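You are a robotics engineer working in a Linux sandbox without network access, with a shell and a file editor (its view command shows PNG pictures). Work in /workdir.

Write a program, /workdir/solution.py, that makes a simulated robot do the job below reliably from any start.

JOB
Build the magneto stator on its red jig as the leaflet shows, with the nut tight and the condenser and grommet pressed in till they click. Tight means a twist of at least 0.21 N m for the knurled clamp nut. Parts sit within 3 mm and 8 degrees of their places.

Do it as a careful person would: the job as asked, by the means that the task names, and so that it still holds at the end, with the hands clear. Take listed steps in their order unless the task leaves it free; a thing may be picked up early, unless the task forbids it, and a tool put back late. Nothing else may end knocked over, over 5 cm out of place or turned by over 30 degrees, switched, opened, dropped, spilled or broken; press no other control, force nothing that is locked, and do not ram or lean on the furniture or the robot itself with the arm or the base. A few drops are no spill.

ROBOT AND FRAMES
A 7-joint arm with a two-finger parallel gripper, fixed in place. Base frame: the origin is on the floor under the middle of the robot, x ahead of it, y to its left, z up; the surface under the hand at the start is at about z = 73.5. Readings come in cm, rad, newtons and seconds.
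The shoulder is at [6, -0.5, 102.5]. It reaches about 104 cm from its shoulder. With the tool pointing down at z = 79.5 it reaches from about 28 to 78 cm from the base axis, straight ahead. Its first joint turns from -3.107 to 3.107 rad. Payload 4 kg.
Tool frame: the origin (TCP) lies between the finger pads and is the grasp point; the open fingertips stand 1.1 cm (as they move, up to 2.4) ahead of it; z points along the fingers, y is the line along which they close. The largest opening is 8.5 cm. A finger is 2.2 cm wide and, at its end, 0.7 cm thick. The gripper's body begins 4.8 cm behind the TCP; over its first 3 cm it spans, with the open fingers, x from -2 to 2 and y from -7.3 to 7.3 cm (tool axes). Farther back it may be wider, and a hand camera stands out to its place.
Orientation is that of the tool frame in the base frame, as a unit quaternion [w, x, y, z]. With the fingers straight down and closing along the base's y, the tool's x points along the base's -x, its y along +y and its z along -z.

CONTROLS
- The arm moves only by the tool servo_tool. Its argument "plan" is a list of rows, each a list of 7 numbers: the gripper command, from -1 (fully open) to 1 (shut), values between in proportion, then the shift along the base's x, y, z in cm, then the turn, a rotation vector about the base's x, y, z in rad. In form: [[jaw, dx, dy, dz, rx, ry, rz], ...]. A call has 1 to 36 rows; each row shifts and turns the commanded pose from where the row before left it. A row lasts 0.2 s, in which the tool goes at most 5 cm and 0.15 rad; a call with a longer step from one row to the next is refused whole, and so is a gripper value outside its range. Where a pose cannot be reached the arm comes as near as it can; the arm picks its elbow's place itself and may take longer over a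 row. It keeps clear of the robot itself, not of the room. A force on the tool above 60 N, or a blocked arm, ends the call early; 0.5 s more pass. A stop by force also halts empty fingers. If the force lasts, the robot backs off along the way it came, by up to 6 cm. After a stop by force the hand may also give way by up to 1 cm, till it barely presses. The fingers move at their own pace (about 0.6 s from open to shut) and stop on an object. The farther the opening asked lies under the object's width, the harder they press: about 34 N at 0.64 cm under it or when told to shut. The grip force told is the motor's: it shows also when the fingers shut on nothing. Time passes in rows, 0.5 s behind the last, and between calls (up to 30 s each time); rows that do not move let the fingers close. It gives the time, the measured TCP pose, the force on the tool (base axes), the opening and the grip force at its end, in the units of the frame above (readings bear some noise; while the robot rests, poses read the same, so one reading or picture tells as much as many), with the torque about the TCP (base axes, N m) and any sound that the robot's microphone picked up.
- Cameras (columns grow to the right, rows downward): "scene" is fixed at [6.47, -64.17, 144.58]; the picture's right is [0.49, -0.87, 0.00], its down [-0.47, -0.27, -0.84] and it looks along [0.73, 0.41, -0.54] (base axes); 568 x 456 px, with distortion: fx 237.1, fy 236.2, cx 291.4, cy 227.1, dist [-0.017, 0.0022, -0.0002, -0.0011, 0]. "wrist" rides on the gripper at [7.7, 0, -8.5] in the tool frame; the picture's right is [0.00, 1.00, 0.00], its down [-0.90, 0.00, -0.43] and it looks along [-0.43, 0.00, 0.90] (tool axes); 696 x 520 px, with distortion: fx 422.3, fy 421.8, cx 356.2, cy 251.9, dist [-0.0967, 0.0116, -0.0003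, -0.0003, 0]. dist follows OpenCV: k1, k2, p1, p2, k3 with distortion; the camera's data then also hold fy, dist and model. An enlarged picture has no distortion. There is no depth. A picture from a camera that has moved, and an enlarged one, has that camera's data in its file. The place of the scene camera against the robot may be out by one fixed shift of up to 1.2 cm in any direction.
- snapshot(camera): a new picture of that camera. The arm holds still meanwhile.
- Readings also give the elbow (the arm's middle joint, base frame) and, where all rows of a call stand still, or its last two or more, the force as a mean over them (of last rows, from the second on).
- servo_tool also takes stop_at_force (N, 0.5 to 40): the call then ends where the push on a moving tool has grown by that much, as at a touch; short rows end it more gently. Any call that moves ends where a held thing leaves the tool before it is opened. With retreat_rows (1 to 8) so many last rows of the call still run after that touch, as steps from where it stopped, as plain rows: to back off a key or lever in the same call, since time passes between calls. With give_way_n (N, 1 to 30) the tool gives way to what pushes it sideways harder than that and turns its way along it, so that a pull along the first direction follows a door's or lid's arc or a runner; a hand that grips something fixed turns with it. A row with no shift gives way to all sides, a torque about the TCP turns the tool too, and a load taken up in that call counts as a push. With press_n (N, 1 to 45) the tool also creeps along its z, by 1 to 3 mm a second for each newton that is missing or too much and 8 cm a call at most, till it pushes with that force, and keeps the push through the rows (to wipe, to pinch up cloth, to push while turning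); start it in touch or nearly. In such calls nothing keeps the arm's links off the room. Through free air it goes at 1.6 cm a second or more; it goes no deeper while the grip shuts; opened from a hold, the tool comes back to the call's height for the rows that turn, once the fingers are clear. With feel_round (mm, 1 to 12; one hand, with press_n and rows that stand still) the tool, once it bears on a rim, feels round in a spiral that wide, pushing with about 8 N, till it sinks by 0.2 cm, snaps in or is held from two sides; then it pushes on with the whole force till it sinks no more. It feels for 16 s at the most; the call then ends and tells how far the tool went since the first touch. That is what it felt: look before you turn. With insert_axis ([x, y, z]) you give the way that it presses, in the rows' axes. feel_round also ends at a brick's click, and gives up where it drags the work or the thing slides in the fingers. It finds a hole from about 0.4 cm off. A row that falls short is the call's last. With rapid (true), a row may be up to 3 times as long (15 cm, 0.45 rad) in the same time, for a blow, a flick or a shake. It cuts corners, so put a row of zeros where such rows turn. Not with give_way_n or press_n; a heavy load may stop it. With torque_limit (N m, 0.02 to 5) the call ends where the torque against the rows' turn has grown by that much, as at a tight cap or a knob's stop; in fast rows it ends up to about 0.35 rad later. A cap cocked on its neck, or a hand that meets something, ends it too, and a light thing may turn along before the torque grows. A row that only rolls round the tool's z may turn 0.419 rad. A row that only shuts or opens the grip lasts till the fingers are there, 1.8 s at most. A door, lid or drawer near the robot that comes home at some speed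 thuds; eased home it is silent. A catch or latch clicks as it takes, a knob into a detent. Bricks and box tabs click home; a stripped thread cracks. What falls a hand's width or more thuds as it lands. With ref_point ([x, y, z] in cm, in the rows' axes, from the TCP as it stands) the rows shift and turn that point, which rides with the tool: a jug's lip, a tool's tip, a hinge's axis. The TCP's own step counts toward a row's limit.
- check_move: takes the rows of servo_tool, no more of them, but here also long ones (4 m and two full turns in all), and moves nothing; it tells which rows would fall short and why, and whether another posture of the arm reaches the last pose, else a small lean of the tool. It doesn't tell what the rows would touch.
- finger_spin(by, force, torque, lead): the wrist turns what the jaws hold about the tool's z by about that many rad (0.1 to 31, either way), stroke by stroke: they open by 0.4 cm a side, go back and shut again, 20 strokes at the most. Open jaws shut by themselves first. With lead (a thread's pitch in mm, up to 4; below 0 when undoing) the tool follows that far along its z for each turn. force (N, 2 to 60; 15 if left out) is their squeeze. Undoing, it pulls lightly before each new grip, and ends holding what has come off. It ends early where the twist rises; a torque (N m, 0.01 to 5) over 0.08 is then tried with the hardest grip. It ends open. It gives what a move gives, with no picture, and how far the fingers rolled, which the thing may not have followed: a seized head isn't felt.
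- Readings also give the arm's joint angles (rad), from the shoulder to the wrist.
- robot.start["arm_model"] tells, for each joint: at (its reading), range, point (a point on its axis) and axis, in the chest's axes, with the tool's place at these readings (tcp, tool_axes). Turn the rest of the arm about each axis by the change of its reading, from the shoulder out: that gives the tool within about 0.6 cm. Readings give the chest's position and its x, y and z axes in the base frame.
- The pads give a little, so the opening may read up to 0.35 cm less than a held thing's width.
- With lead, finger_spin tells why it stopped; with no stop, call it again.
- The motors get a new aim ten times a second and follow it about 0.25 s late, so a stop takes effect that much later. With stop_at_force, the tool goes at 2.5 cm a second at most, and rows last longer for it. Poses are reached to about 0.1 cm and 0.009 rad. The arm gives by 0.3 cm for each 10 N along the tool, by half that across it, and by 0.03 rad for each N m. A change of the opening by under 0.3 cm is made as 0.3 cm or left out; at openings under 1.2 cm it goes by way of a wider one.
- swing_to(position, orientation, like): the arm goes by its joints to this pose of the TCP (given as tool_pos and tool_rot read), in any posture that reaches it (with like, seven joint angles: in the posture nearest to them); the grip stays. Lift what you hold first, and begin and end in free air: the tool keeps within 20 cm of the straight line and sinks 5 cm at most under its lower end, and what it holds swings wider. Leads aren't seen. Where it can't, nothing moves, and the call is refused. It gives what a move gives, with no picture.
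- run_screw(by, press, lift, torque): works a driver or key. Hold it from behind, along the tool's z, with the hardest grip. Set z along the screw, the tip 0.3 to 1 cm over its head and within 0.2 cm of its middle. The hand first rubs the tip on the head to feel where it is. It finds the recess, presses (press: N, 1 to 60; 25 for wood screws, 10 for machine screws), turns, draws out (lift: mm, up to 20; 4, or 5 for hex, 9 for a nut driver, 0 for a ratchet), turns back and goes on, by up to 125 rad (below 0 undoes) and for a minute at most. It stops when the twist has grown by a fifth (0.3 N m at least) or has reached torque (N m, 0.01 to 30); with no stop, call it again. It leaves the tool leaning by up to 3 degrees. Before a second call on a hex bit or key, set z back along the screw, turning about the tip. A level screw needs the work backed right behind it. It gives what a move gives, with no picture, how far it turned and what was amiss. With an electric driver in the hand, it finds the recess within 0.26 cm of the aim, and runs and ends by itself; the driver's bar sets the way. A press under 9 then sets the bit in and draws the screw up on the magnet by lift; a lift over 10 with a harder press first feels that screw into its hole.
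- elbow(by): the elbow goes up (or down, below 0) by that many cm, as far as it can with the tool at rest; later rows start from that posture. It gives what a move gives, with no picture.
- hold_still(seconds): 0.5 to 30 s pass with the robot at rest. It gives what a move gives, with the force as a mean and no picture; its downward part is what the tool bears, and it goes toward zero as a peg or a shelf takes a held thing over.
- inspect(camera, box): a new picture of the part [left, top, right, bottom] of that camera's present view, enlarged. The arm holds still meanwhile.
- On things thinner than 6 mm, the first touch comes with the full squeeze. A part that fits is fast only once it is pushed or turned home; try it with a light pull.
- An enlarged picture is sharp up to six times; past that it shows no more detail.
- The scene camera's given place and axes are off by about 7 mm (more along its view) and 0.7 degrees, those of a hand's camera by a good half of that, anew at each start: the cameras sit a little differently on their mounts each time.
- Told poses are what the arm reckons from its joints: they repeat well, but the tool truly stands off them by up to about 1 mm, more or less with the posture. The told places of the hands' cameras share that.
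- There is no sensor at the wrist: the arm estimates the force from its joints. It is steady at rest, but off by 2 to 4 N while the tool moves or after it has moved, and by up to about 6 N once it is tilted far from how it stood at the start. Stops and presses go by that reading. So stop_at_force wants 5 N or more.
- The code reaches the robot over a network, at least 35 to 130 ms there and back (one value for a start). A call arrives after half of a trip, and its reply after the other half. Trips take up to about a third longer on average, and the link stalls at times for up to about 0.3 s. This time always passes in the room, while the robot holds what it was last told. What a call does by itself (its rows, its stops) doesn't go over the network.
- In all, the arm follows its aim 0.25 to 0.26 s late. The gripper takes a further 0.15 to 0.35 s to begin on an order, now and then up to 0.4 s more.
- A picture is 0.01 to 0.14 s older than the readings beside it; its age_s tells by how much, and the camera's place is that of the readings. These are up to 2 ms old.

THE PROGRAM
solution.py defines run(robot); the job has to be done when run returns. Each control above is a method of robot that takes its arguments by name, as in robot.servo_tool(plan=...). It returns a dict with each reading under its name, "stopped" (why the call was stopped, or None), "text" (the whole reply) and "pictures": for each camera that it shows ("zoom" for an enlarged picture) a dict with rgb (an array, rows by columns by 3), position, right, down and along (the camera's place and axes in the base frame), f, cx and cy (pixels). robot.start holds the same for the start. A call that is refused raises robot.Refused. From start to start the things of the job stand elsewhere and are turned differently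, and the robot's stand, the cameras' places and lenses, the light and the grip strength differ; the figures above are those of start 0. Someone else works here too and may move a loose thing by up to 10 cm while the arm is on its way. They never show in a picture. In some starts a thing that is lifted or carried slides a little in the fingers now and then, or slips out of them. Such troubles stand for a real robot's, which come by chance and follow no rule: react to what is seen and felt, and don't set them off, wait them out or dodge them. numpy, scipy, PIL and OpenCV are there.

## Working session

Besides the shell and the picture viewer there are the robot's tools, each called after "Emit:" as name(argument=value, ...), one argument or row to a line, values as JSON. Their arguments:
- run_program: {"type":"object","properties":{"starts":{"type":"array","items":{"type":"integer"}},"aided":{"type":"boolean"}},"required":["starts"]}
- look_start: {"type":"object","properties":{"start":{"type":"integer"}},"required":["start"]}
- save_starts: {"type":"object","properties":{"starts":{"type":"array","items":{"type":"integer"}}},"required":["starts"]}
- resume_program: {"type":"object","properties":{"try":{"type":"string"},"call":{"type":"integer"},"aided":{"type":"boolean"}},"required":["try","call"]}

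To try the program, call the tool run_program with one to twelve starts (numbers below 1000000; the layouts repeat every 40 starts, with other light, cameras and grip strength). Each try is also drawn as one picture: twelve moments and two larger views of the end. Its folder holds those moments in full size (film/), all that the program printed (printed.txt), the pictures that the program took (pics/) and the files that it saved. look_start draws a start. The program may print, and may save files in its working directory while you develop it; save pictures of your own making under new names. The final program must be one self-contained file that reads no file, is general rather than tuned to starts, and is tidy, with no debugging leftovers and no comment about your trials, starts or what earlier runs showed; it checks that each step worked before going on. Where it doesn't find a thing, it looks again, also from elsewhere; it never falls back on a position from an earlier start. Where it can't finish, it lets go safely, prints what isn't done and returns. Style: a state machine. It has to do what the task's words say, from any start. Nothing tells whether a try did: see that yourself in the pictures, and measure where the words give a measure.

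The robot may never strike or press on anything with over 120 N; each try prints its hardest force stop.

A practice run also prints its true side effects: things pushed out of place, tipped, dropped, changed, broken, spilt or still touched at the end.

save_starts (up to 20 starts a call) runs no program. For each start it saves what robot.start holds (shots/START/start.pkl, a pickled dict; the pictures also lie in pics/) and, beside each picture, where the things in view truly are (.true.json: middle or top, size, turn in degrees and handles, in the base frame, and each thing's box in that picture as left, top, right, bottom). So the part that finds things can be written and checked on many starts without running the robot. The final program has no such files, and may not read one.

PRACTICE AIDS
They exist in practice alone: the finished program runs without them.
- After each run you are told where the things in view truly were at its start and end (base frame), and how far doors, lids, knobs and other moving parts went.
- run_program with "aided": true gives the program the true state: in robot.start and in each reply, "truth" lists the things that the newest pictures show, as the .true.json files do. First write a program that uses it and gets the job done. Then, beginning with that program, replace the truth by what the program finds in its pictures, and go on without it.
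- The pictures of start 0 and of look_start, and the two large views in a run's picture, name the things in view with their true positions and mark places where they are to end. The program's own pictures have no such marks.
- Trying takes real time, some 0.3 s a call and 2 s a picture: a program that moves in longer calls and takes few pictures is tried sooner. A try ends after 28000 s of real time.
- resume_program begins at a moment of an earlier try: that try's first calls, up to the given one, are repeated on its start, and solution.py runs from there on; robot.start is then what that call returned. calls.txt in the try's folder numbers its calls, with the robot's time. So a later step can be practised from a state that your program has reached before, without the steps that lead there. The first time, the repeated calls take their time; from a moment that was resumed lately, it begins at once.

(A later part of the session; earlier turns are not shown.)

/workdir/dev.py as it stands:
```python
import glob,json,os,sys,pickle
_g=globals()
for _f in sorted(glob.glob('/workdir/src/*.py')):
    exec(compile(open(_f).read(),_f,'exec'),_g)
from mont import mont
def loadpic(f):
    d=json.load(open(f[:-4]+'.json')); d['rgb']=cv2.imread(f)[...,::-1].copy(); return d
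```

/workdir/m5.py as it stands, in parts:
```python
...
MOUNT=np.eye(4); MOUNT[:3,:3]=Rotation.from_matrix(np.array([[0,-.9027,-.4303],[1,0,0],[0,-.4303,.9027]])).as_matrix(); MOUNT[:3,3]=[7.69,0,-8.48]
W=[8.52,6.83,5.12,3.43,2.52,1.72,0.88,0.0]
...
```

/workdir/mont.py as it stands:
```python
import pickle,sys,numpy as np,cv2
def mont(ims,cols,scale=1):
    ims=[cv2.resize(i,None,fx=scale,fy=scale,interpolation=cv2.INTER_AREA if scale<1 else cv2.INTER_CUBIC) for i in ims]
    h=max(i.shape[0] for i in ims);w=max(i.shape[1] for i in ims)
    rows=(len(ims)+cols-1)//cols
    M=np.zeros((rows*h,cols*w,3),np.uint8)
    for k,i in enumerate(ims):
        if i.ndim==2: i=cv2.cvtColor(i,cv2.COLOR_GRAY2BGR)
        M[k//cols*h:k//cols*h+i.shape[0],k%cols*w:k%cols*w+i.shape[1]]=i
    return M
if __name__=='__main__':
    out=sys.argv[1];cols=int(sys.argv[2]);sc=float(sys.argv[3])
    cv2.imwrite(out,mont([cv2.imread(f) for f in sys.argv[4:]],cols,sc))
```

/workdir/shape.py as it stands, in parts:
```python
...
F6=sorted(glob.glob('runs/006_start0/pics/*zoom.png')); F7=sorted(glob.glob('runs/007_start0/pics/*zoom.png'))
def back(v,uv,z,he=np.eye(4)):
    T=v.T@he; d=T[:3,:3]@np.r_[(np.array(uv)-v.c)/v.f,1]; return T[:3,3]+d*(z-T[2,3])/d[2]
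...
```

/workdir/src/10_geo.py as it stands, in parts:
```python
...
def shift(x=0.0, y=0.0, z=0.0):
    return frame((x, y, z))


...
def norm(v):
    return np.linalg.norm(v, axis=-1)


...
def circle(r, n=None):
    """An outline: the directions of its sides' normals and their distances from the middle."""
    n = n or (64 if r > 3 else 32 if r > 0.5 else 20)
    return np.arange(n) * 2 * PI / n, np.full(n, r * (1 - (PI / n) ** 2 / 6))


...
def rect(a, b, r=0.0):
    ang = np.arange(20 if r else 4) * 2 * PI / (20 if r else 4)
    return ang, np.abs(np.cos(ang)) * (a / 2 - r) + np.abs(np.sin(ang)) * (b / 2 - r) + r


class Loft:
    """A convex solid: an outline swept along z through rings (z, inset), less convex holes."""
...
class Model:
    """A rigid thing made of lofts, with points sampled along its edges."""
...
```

View /workdir/v/a.png

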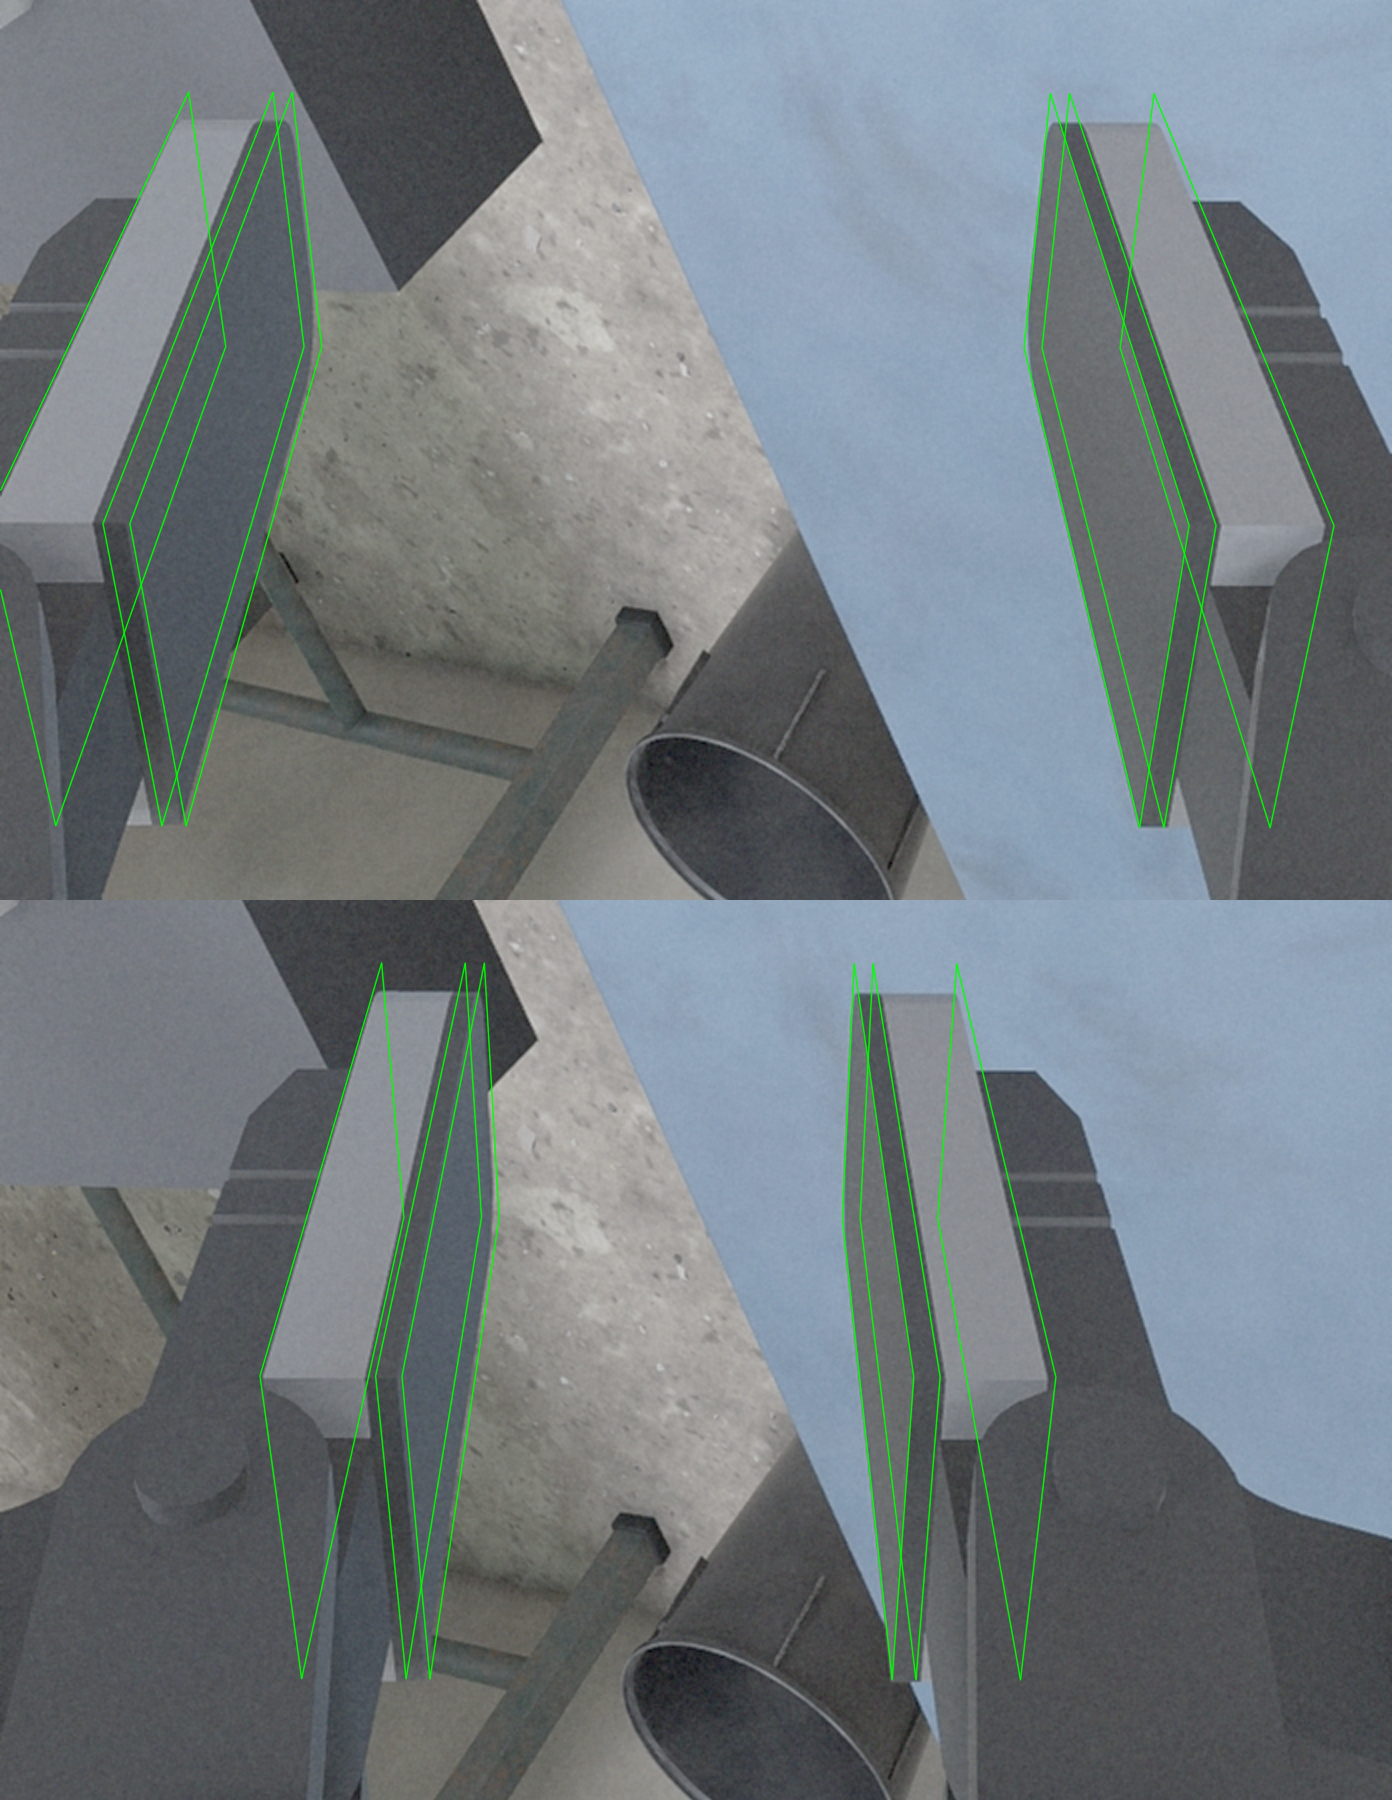

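```bash
cd /workdir && python3 - <<'E'
from shape import *
np.set_printoptions(suppress=True,precision=2)
ims=[cv2.imread(f) for f in F7[15:24]]
cv2.imwrite('v/a.png',mont(ims,3,0.85))
names=set(); D=[]
for s in range(40):
    th={}
    for c in ('scene','wrist'):
        for t in json.load(open(f'shots/{s}/pics/000_{c}.true.json'))['things']: th[(t['name'],tuple(t['centre']))]=t
    P=np.array([t['centre'] for t in th.values()]); N=[t['name'] for t in th.values()]; names|=set(N)
    d=norm(P[:,None,:2]-P[None,:,:2])+np.eye(len(P))*99; i,j=np.unravel_index(d.argmin(),d.shape); D.append((round(d.min(),1),s,N[i][:8],N[j][:8]))
print(names); print(sorted(D)[:14])
d=pickle.load(open('shots/0/start.pkl','rb')); print(d['arm_model']); print(d.keys()); print({k:v for k,v in d['pictures']['wrist'].items() if k!='rgb'})
print(open(F7[15][:-4]+'.json').read())
E
```

```text
{'stator back plate', 'knurled clamp nut', 'copper lighting coil', 'black pulse pickup', 'white locking peg', 'thick clamp washer', 'silver condenser', 'green charge coil', 'blue battery coil', 'six pole core', 'yellow terminal block', 'black cable grommet'}
[(np.float64(2.2), 38, 'blue bat', 'white lo'), (np.float64(3.0), 2, 'white lo', 'white lo'), (np.float64(3.1), 34, 'copper l', 'white lo'), (np.float64(3.5), 15, 'copper l', 'yellow t'), (np.float64(3.5), 16, 'copper l', 'white lo'), (np.float64(3.5), 18, 'white lo', 'copper l'), (np.float64(3.6), 4, 'white lo', 'white lo'), (np.float64(3.6), 36, 'white lo', 'white lo'), (np.float64(3.7), 8, 'copper l', 'white lo'), (np.float64(3.7), 22, 'white lo', 'white lo'), (np.float64(3.7), 25, 'copper l', 'white lo'), (np.float64(3.8), 1, 'copper l', 'yellow t'), (np.float64(3.8), 32, 'white lo', 'black pu'), (np.float64(3.9), 0, 'white lo', 'copper l')]
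{'at': [-0.00489, 0.22846, 0.4208, 1.54636, -0.0939, 1.38719, -2.7091], 'range': [[-3.05433, 3.05433], [-2.19911, 2.19911], [-3.05433, 3.05433], [0.03491, 2.53073], [-3.05433, 3.05433], [-2.04204, 2.04204], [-3.05433, 3.05433]], 'point': [[6.0, 0.0, -12.84], [6.0, -0.54, 0.0], [10.76, -1.2, 20.49], [15.78, -0.64, 40.92], [34.63, -8.66, 37.05], [44.09, -13.02, 35.12], [44.1, -13.01, 18.37]], 'axis': [[0.0, 0.0, 1.0], [0.0049, 1.0, 0.0], [-0.2265, 0.0011, -0.974], [0.4024, 0.9108, -0.0925], [-0.8923, 0.4128, 0.1828], [0.4198, 0.9076, -0.0003], [0.0003, 0.0002, 1.0]], 'slides': [False, False, False, False, False, False, False], 'tcp': [44.09, -13.01, 4.17], 'tool_axes': [[-1.0, 0.0009, 0.0003], [0.0009, 1.0, -0.0002], [-0.0003, -0.0002, -1.0]]}
dict_keys(['stopped', 'text', 'time_s', 'tool_pos', 'tool_rot', 'contact_force', 'moment', 'grip_width', 'finger_force', 'joint angles', 'elbow', 'chest position', 'chest axes', 'pictures', 'arm_model'])
{'position': array([ 36.32, -13.06, 115.14]), 'right': array([-0.,  1., -0.]), 'down': array([0.9 , 0.  , 0.43]), 'along': array([ 0.43, -0.  , -0.9 ]), 'f': 422.3, 'cx': 356.2, 'cy': 251.9, 'fy': 421.8, 'dist': array([-0.1 ,  0.01, -0.  , -0.  ,  0.  ]), 'model': 'radial', 'age_s': 0.017}
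{"position": [76.0, -25.73, 91.71], "right": [-0.3654, -0.7983, -0.4788], "down": [-0.8869, 0.1425, 0.4393], "along": [-0.2825, 0.5852, -0.7601], "f": 719.8, "cx": 348.9, "cy": 259.1, "age_s": 0.016}
```

View /workdir/v/a.png

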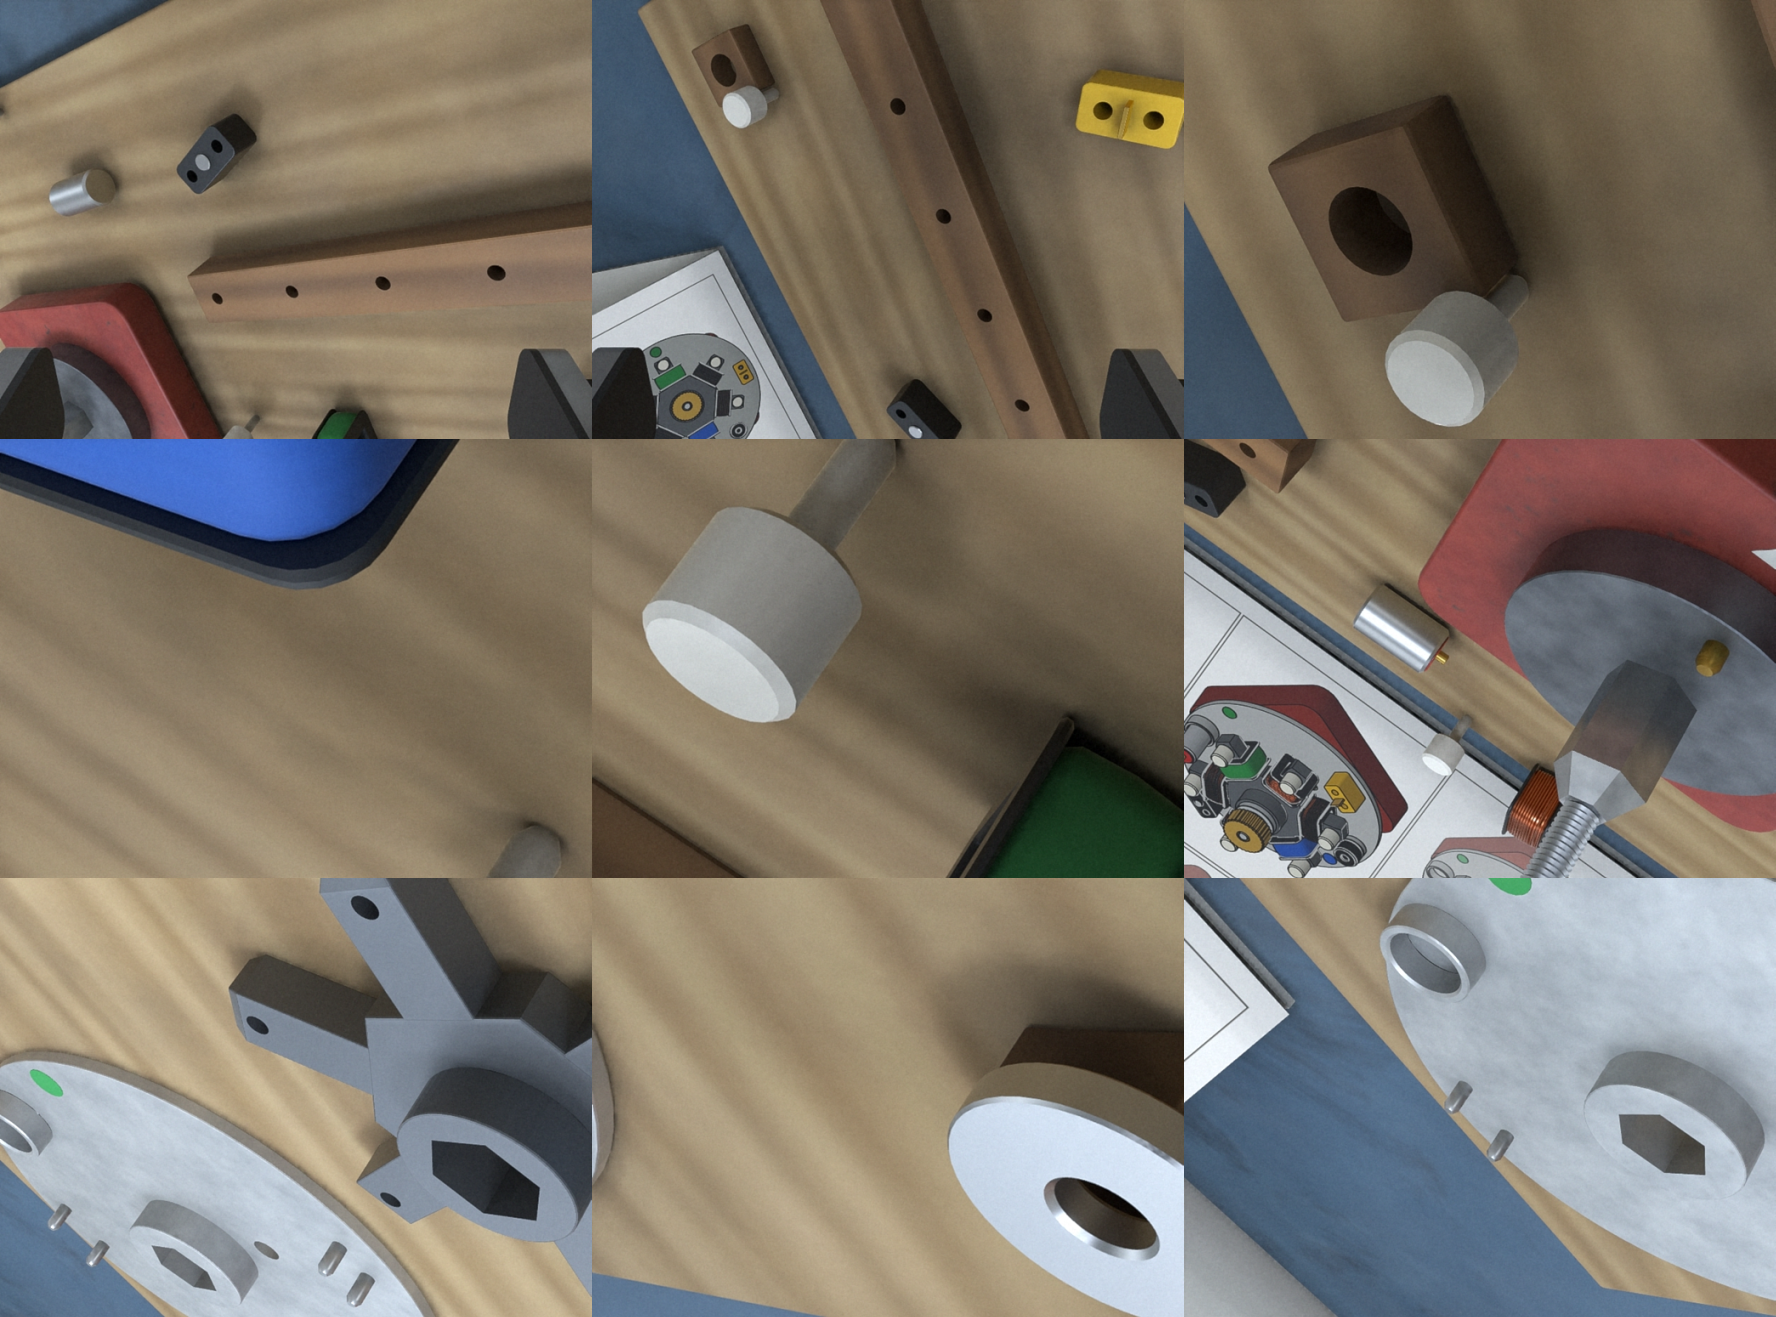

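```bash
cd /workdir && python3 - <<'E'
from shape import *
g=lambda im:(255*(im/255.)**0.7).astype(np.uint8)
ims=[g(cv2.imread(f)) for f in F6[16:24]+F6[40:44]]
cv2.imwrite('v/a.png',mont(ims,4,0.7))
P,he,_=pickle.load(open('m1.pkl','rb')); print({k:round(float(v),3) for k,v in P.items()})
E
python3 m2.py 2>&1 | grep -v '^he' | awk 'NR%1==0' | grep -E "==|\{.+\}" | cut -c1-420
```

```text
{'zd': 3.039, 'zb': 1.773, 'ja': 11.217, 'jb': 11.204, 'jr': 1.2, 'dr': 3.592, 'hex': 1.806, 'h1': 2.439, 'h2': 3.172, 'hi': 0.436, 'sr': 0.395, 's1': 4.97, 'si': 0.09, 'wr': 0.242, 'w1': 0.391, 'w2': 0.575, 'wi': 0.078, 'wx': 2.808, 'tr': 0.428, 'tx': 4.619, 't': 0.284, 'phex': 1.843, 'gx': -3.0, 'gy': 5.202, 'cx': 3.012, 'cy': -5.183, 'hr': 0.366, 'gi': 0.533, 'br': 1.787, 'go': 0.823, 'gh': 0.608, 'co': 0.955, 'ch': 0.816, 'ci': 0.892, 'ax': -6.107, 'ay': 0.127, 'ad': 0.601, 'bx': 6.102, 'by': -0.012, 'bd': 0.901, 'pr': 0.083, 'p1': 1.067, 'p2': 1.183, 'pi': 0.068, 'mr': 0.493, 'my': 6.417, 'ct': 0.974, 'cb': 5.273, 'chex': 1.847, 'cr': 1.591, 'pw': 1.381, 'pl1': 5.226, 'pli': 0.127, 'phr': 0.219, 'phx': 4.898}
== washer
{'w1': (0.117, 0.039), 'wi': (0.025, 0.001), 'whr': (0.45, 0.1), 'w2': (0.35, 0.1), 'whr2': (0.507, 0.001)}
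== green
{'L': (1.489, 0.002), 'H': (2.303, 0.006), 'W': (2.806, 0.004), 'r': (0.457, 0.007), 'ft': (0.071, 0.001), 'bh': (1.003, 0.007), 'bw': (1.491, 0.005), 'wh': (1.854, 0.009), 'ww': (2.503, 0.006), 'wr': (0.046, 0.012)}
== term
{'ta': (1.286, 0.002), 'tb': (2.386, 0.004), 'tr': (0.2, 0.004), 'th': (1.284, 0.005), 'thr': (0.233, 0.001), 'td': (0.6, 0.001), 'tx': (0.795, 0.004), 'ty': (0.1, 0.002), 'tt': (1.896, 0.006)}
== peg
{'sr': (0.203, 0.008), 'si': (0.042, 0.009), 's0': (0.099, 0.027), 'hz': (1.232, 0.006), 'hr': (0.601, 0.001), 'h1': (2.075, 0.004), 'hi': (0.068, 0.002)}
== pick
{'pa': (1.287, 0.002), 'pb': (2.785, 0.004), 'pr': (0.3, 0.004), 'ph': (1.394, 0.005), 'phr': (0.233, 0.001), 'pd': (0.901, 0.002), 'pm': (0.298, 0.001), 'pt': (1.472, 0.006)}
== cond
{'cr': (0.8, 0.001), 'ci0': (0.137, 0.005), 'c0': (0.089, 0.002), 'c1': (2.49, 0.004), 'c2': (2.57, 0.004), 'ci1': (0.17, 0.008), 'rr': (0.651, 0.003), 'c3': (2.617, 0.004), 'pp': (0.153, 0.002), 'c4': (2.981, 0.005)}
== cu
{'L': (1.501, 0.003), 'H': (2.105, 0.005), 'W': (2.805, 0.01), 'r': (0.241, 0.021), 'ft': (0.092, 0.002), 'bh': (1.121, 0.005), 'bw': (1.471, 0.01), 'wh': (1.963, 0.007), 'ww': (2.641, 0.014), 'wr': (0.521, 0.016)}
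== grom
{'gs': (0.5, 0.003), 'gi0': (0.102, 0.004), 'g0': (0.184, 0.011), 'g1': (0.63, 0.008), 'gr': (0.846, 0.003), 'gi1': (0.089, 0.003), 'g2': (0.753, 0.007), 'g3': (1.454, 0.011), 'g4': (1.5, 0.1), 'gi2': (0.1, 0.1)}
```

View /workdir/v/a.png

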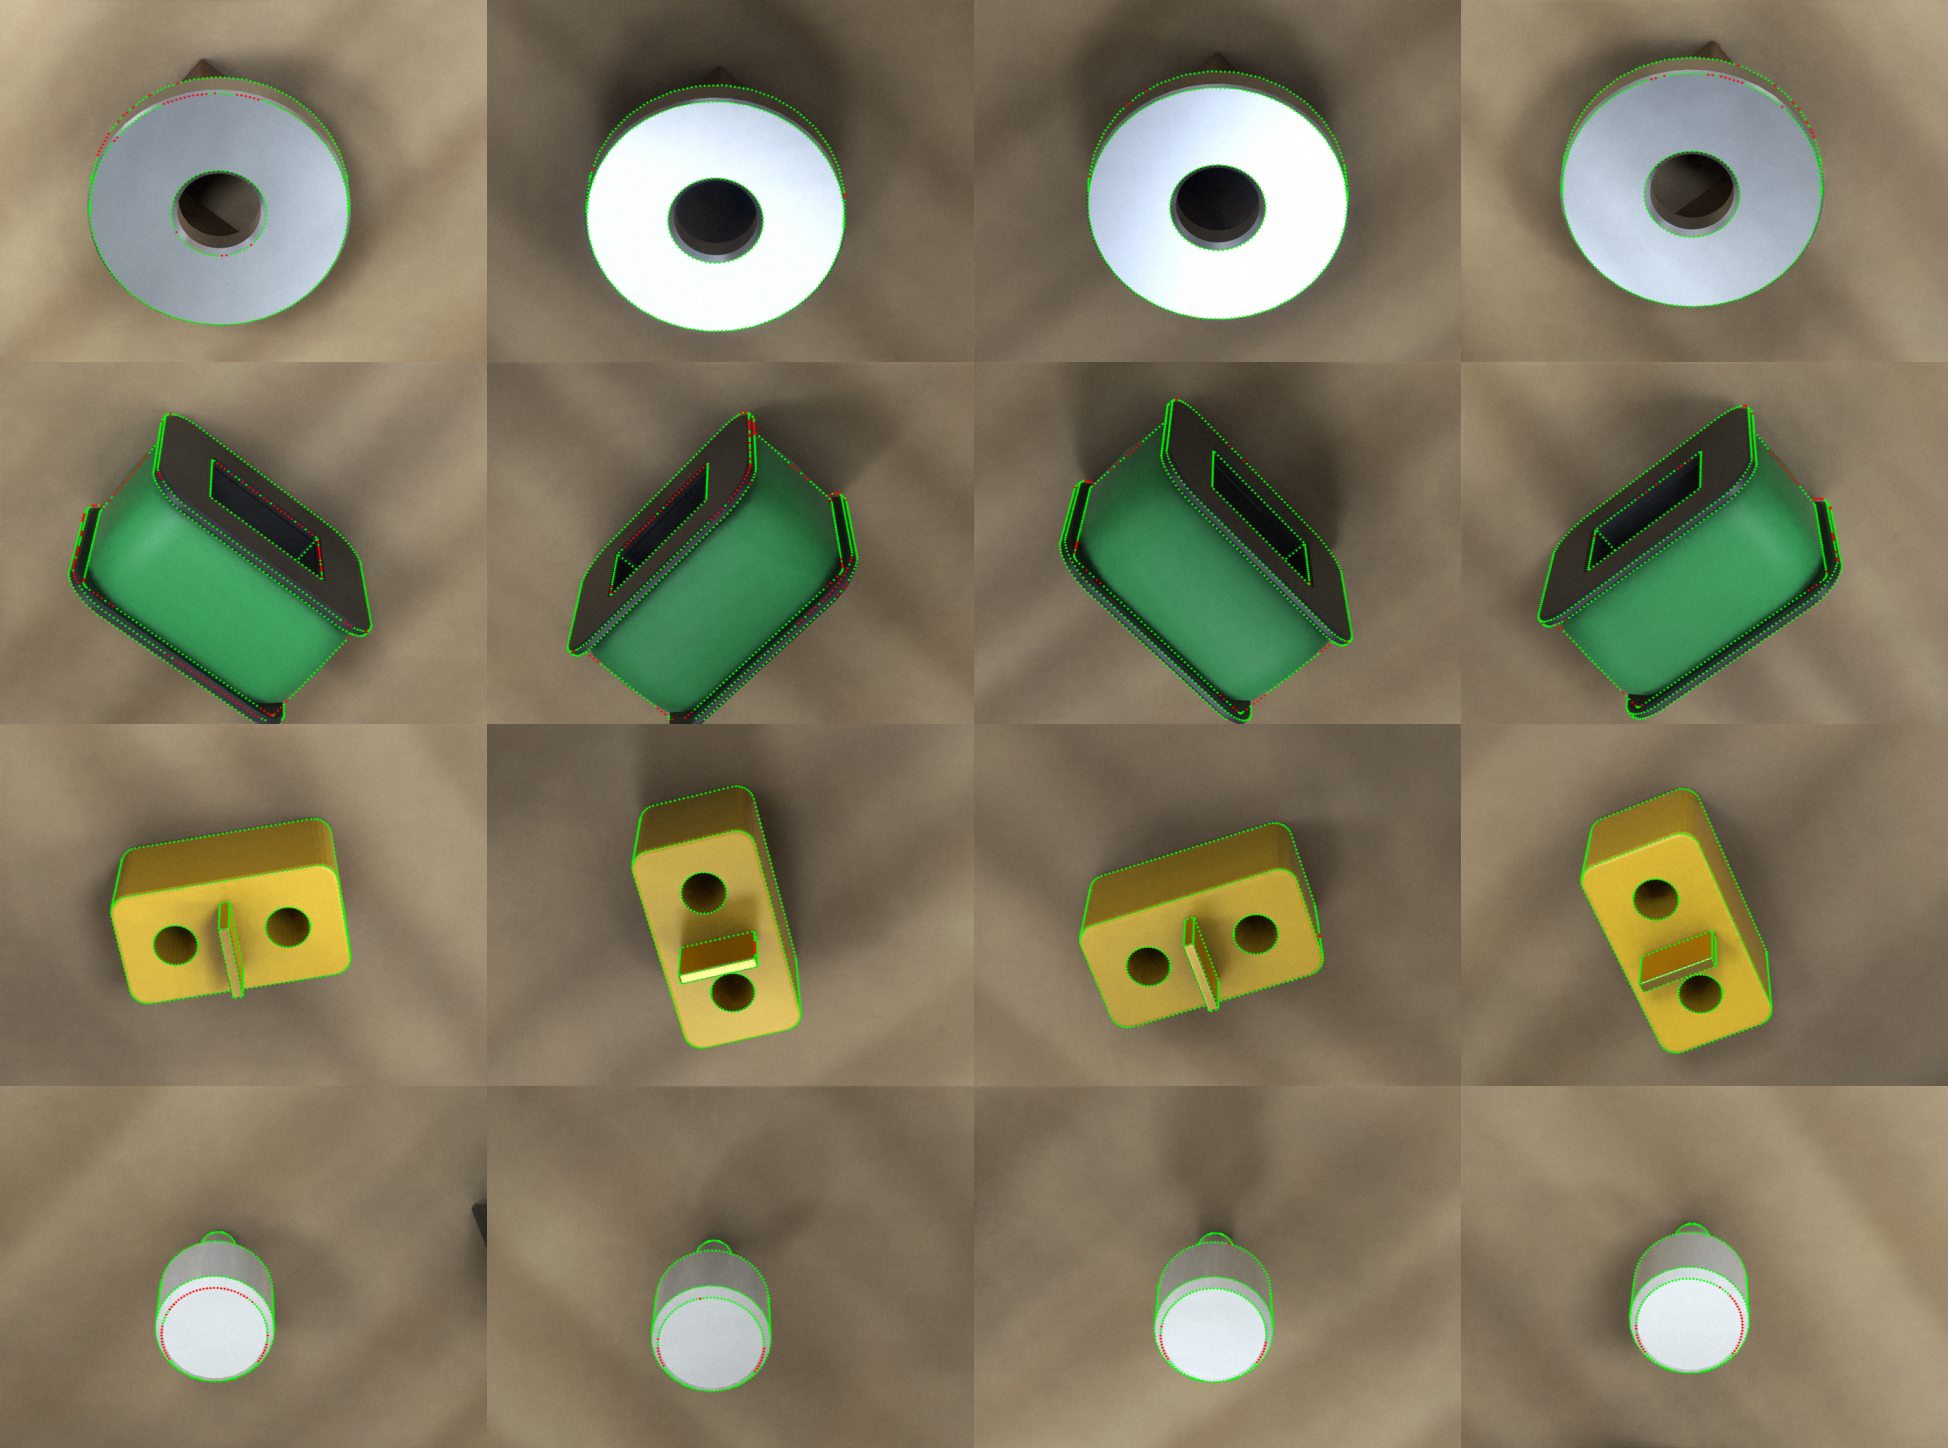

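```bash
cd /workdir && cat > m6.py <<'E'
from m5 import *
C=MOUNT@he
tipf=lambda w:1.1-4.30+np.sqrt(5.715**2-(3.76-(8.52-w)/2)**2)
class Fv:
    def __init__(s,k):
        v=V(F7[5+k]); s.f,s.c=v.f,v.c; s.T=shift(0,-W[k]/2,-tipf(W[k]))@C
a,b=Fv(2),Fv(4)
for p,q in (((1240,202),(1035,171)),((1294,250),(1081,218)),((1320,312),(1097,275)),((1342,358),(1110,322)),((1324,526),(1047,480)),((1219,526),(944,480)),((1211,586),(942,539))):
    print(tri([a,b],(np.array([p,q])-.5)/2))
# fixed things from close-ups
O=np.array([-0.08,-0.07,0.015])
def rack(P): return Model([Loft('w',rect(P['a'],P['b']),[0,P['h']],holes=[Loft(None,circle(P['r']),[0,P['h']],shift(0,(k-2.5)*P['d'])) for k in range(6)])],0.1)
def block(P): return Model([Loft('w',rect(P['a'],P['b']),[0,P['h']],holes=[Loft(None,circle(P['r']),[0,P['h']])])],0.05)
vs=[V(f) for f in F7[15:18]]
for uv in ((217,298),(291,291),(383,283),(496,272),(188,273),(209,320)): print(back(vs[0],np.array(uv)/.85,75.9,he)-O)
for uv in ((897,106),(943,216),(984,315),(1022,405),(723,70)): print(back(vs[1],(np.array(uv)-(592,0))/.85,75.9,he)-O)
print(tri(vs[1:],[(np.array((723,70))-(592,0))/.85,(np.array((1370,231))-(1184,0))/.85],he)-O)
E
python3 m6.py; python3 - <<'E'
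import cv2
from mont import mont
ims=[cv2.imread(f'/workdir/shots/{s}/pics/000_scene.png')[130:400,100:568] for s in (1,5,14,33)]
cv2.imwrite('/workdir/v/a.png',mont([cv2.resize(i,None,fx=1.8,fy=1.8,interpolation=cv2.INTER_CUBIC) for i in ims],2,1))
E
```

```text
[ 0.679  1.162 -0.643]
[ 0.649  1.381 -1.098]
[ 0.634  1.372 -1.652]
[ 0.643  1.364 -2.075]
[ 1.063  0.667 -3.728]
[ 1.061  0.158 -3.726]
[ 0.649  0.174 -3.716]
[67.895 -8.814 75.885]
[ 67.899 -12.427  75.885]
[ 67.878 -16.1    75.885]
[ 67.895 -19.731  75.885]
[69.11  -7.922 75.885]
[66.937 -7.839 75.885]
[ 68.125 -23.375  75.885]
[ 68.113 -19.72   75.885]
[ 68.116 -16.082  75.885]
[ 68.091 -12.438  75.885]
[ 74.061 -26.458  75.885]
[ 74.679 -26.497  75.338]
```

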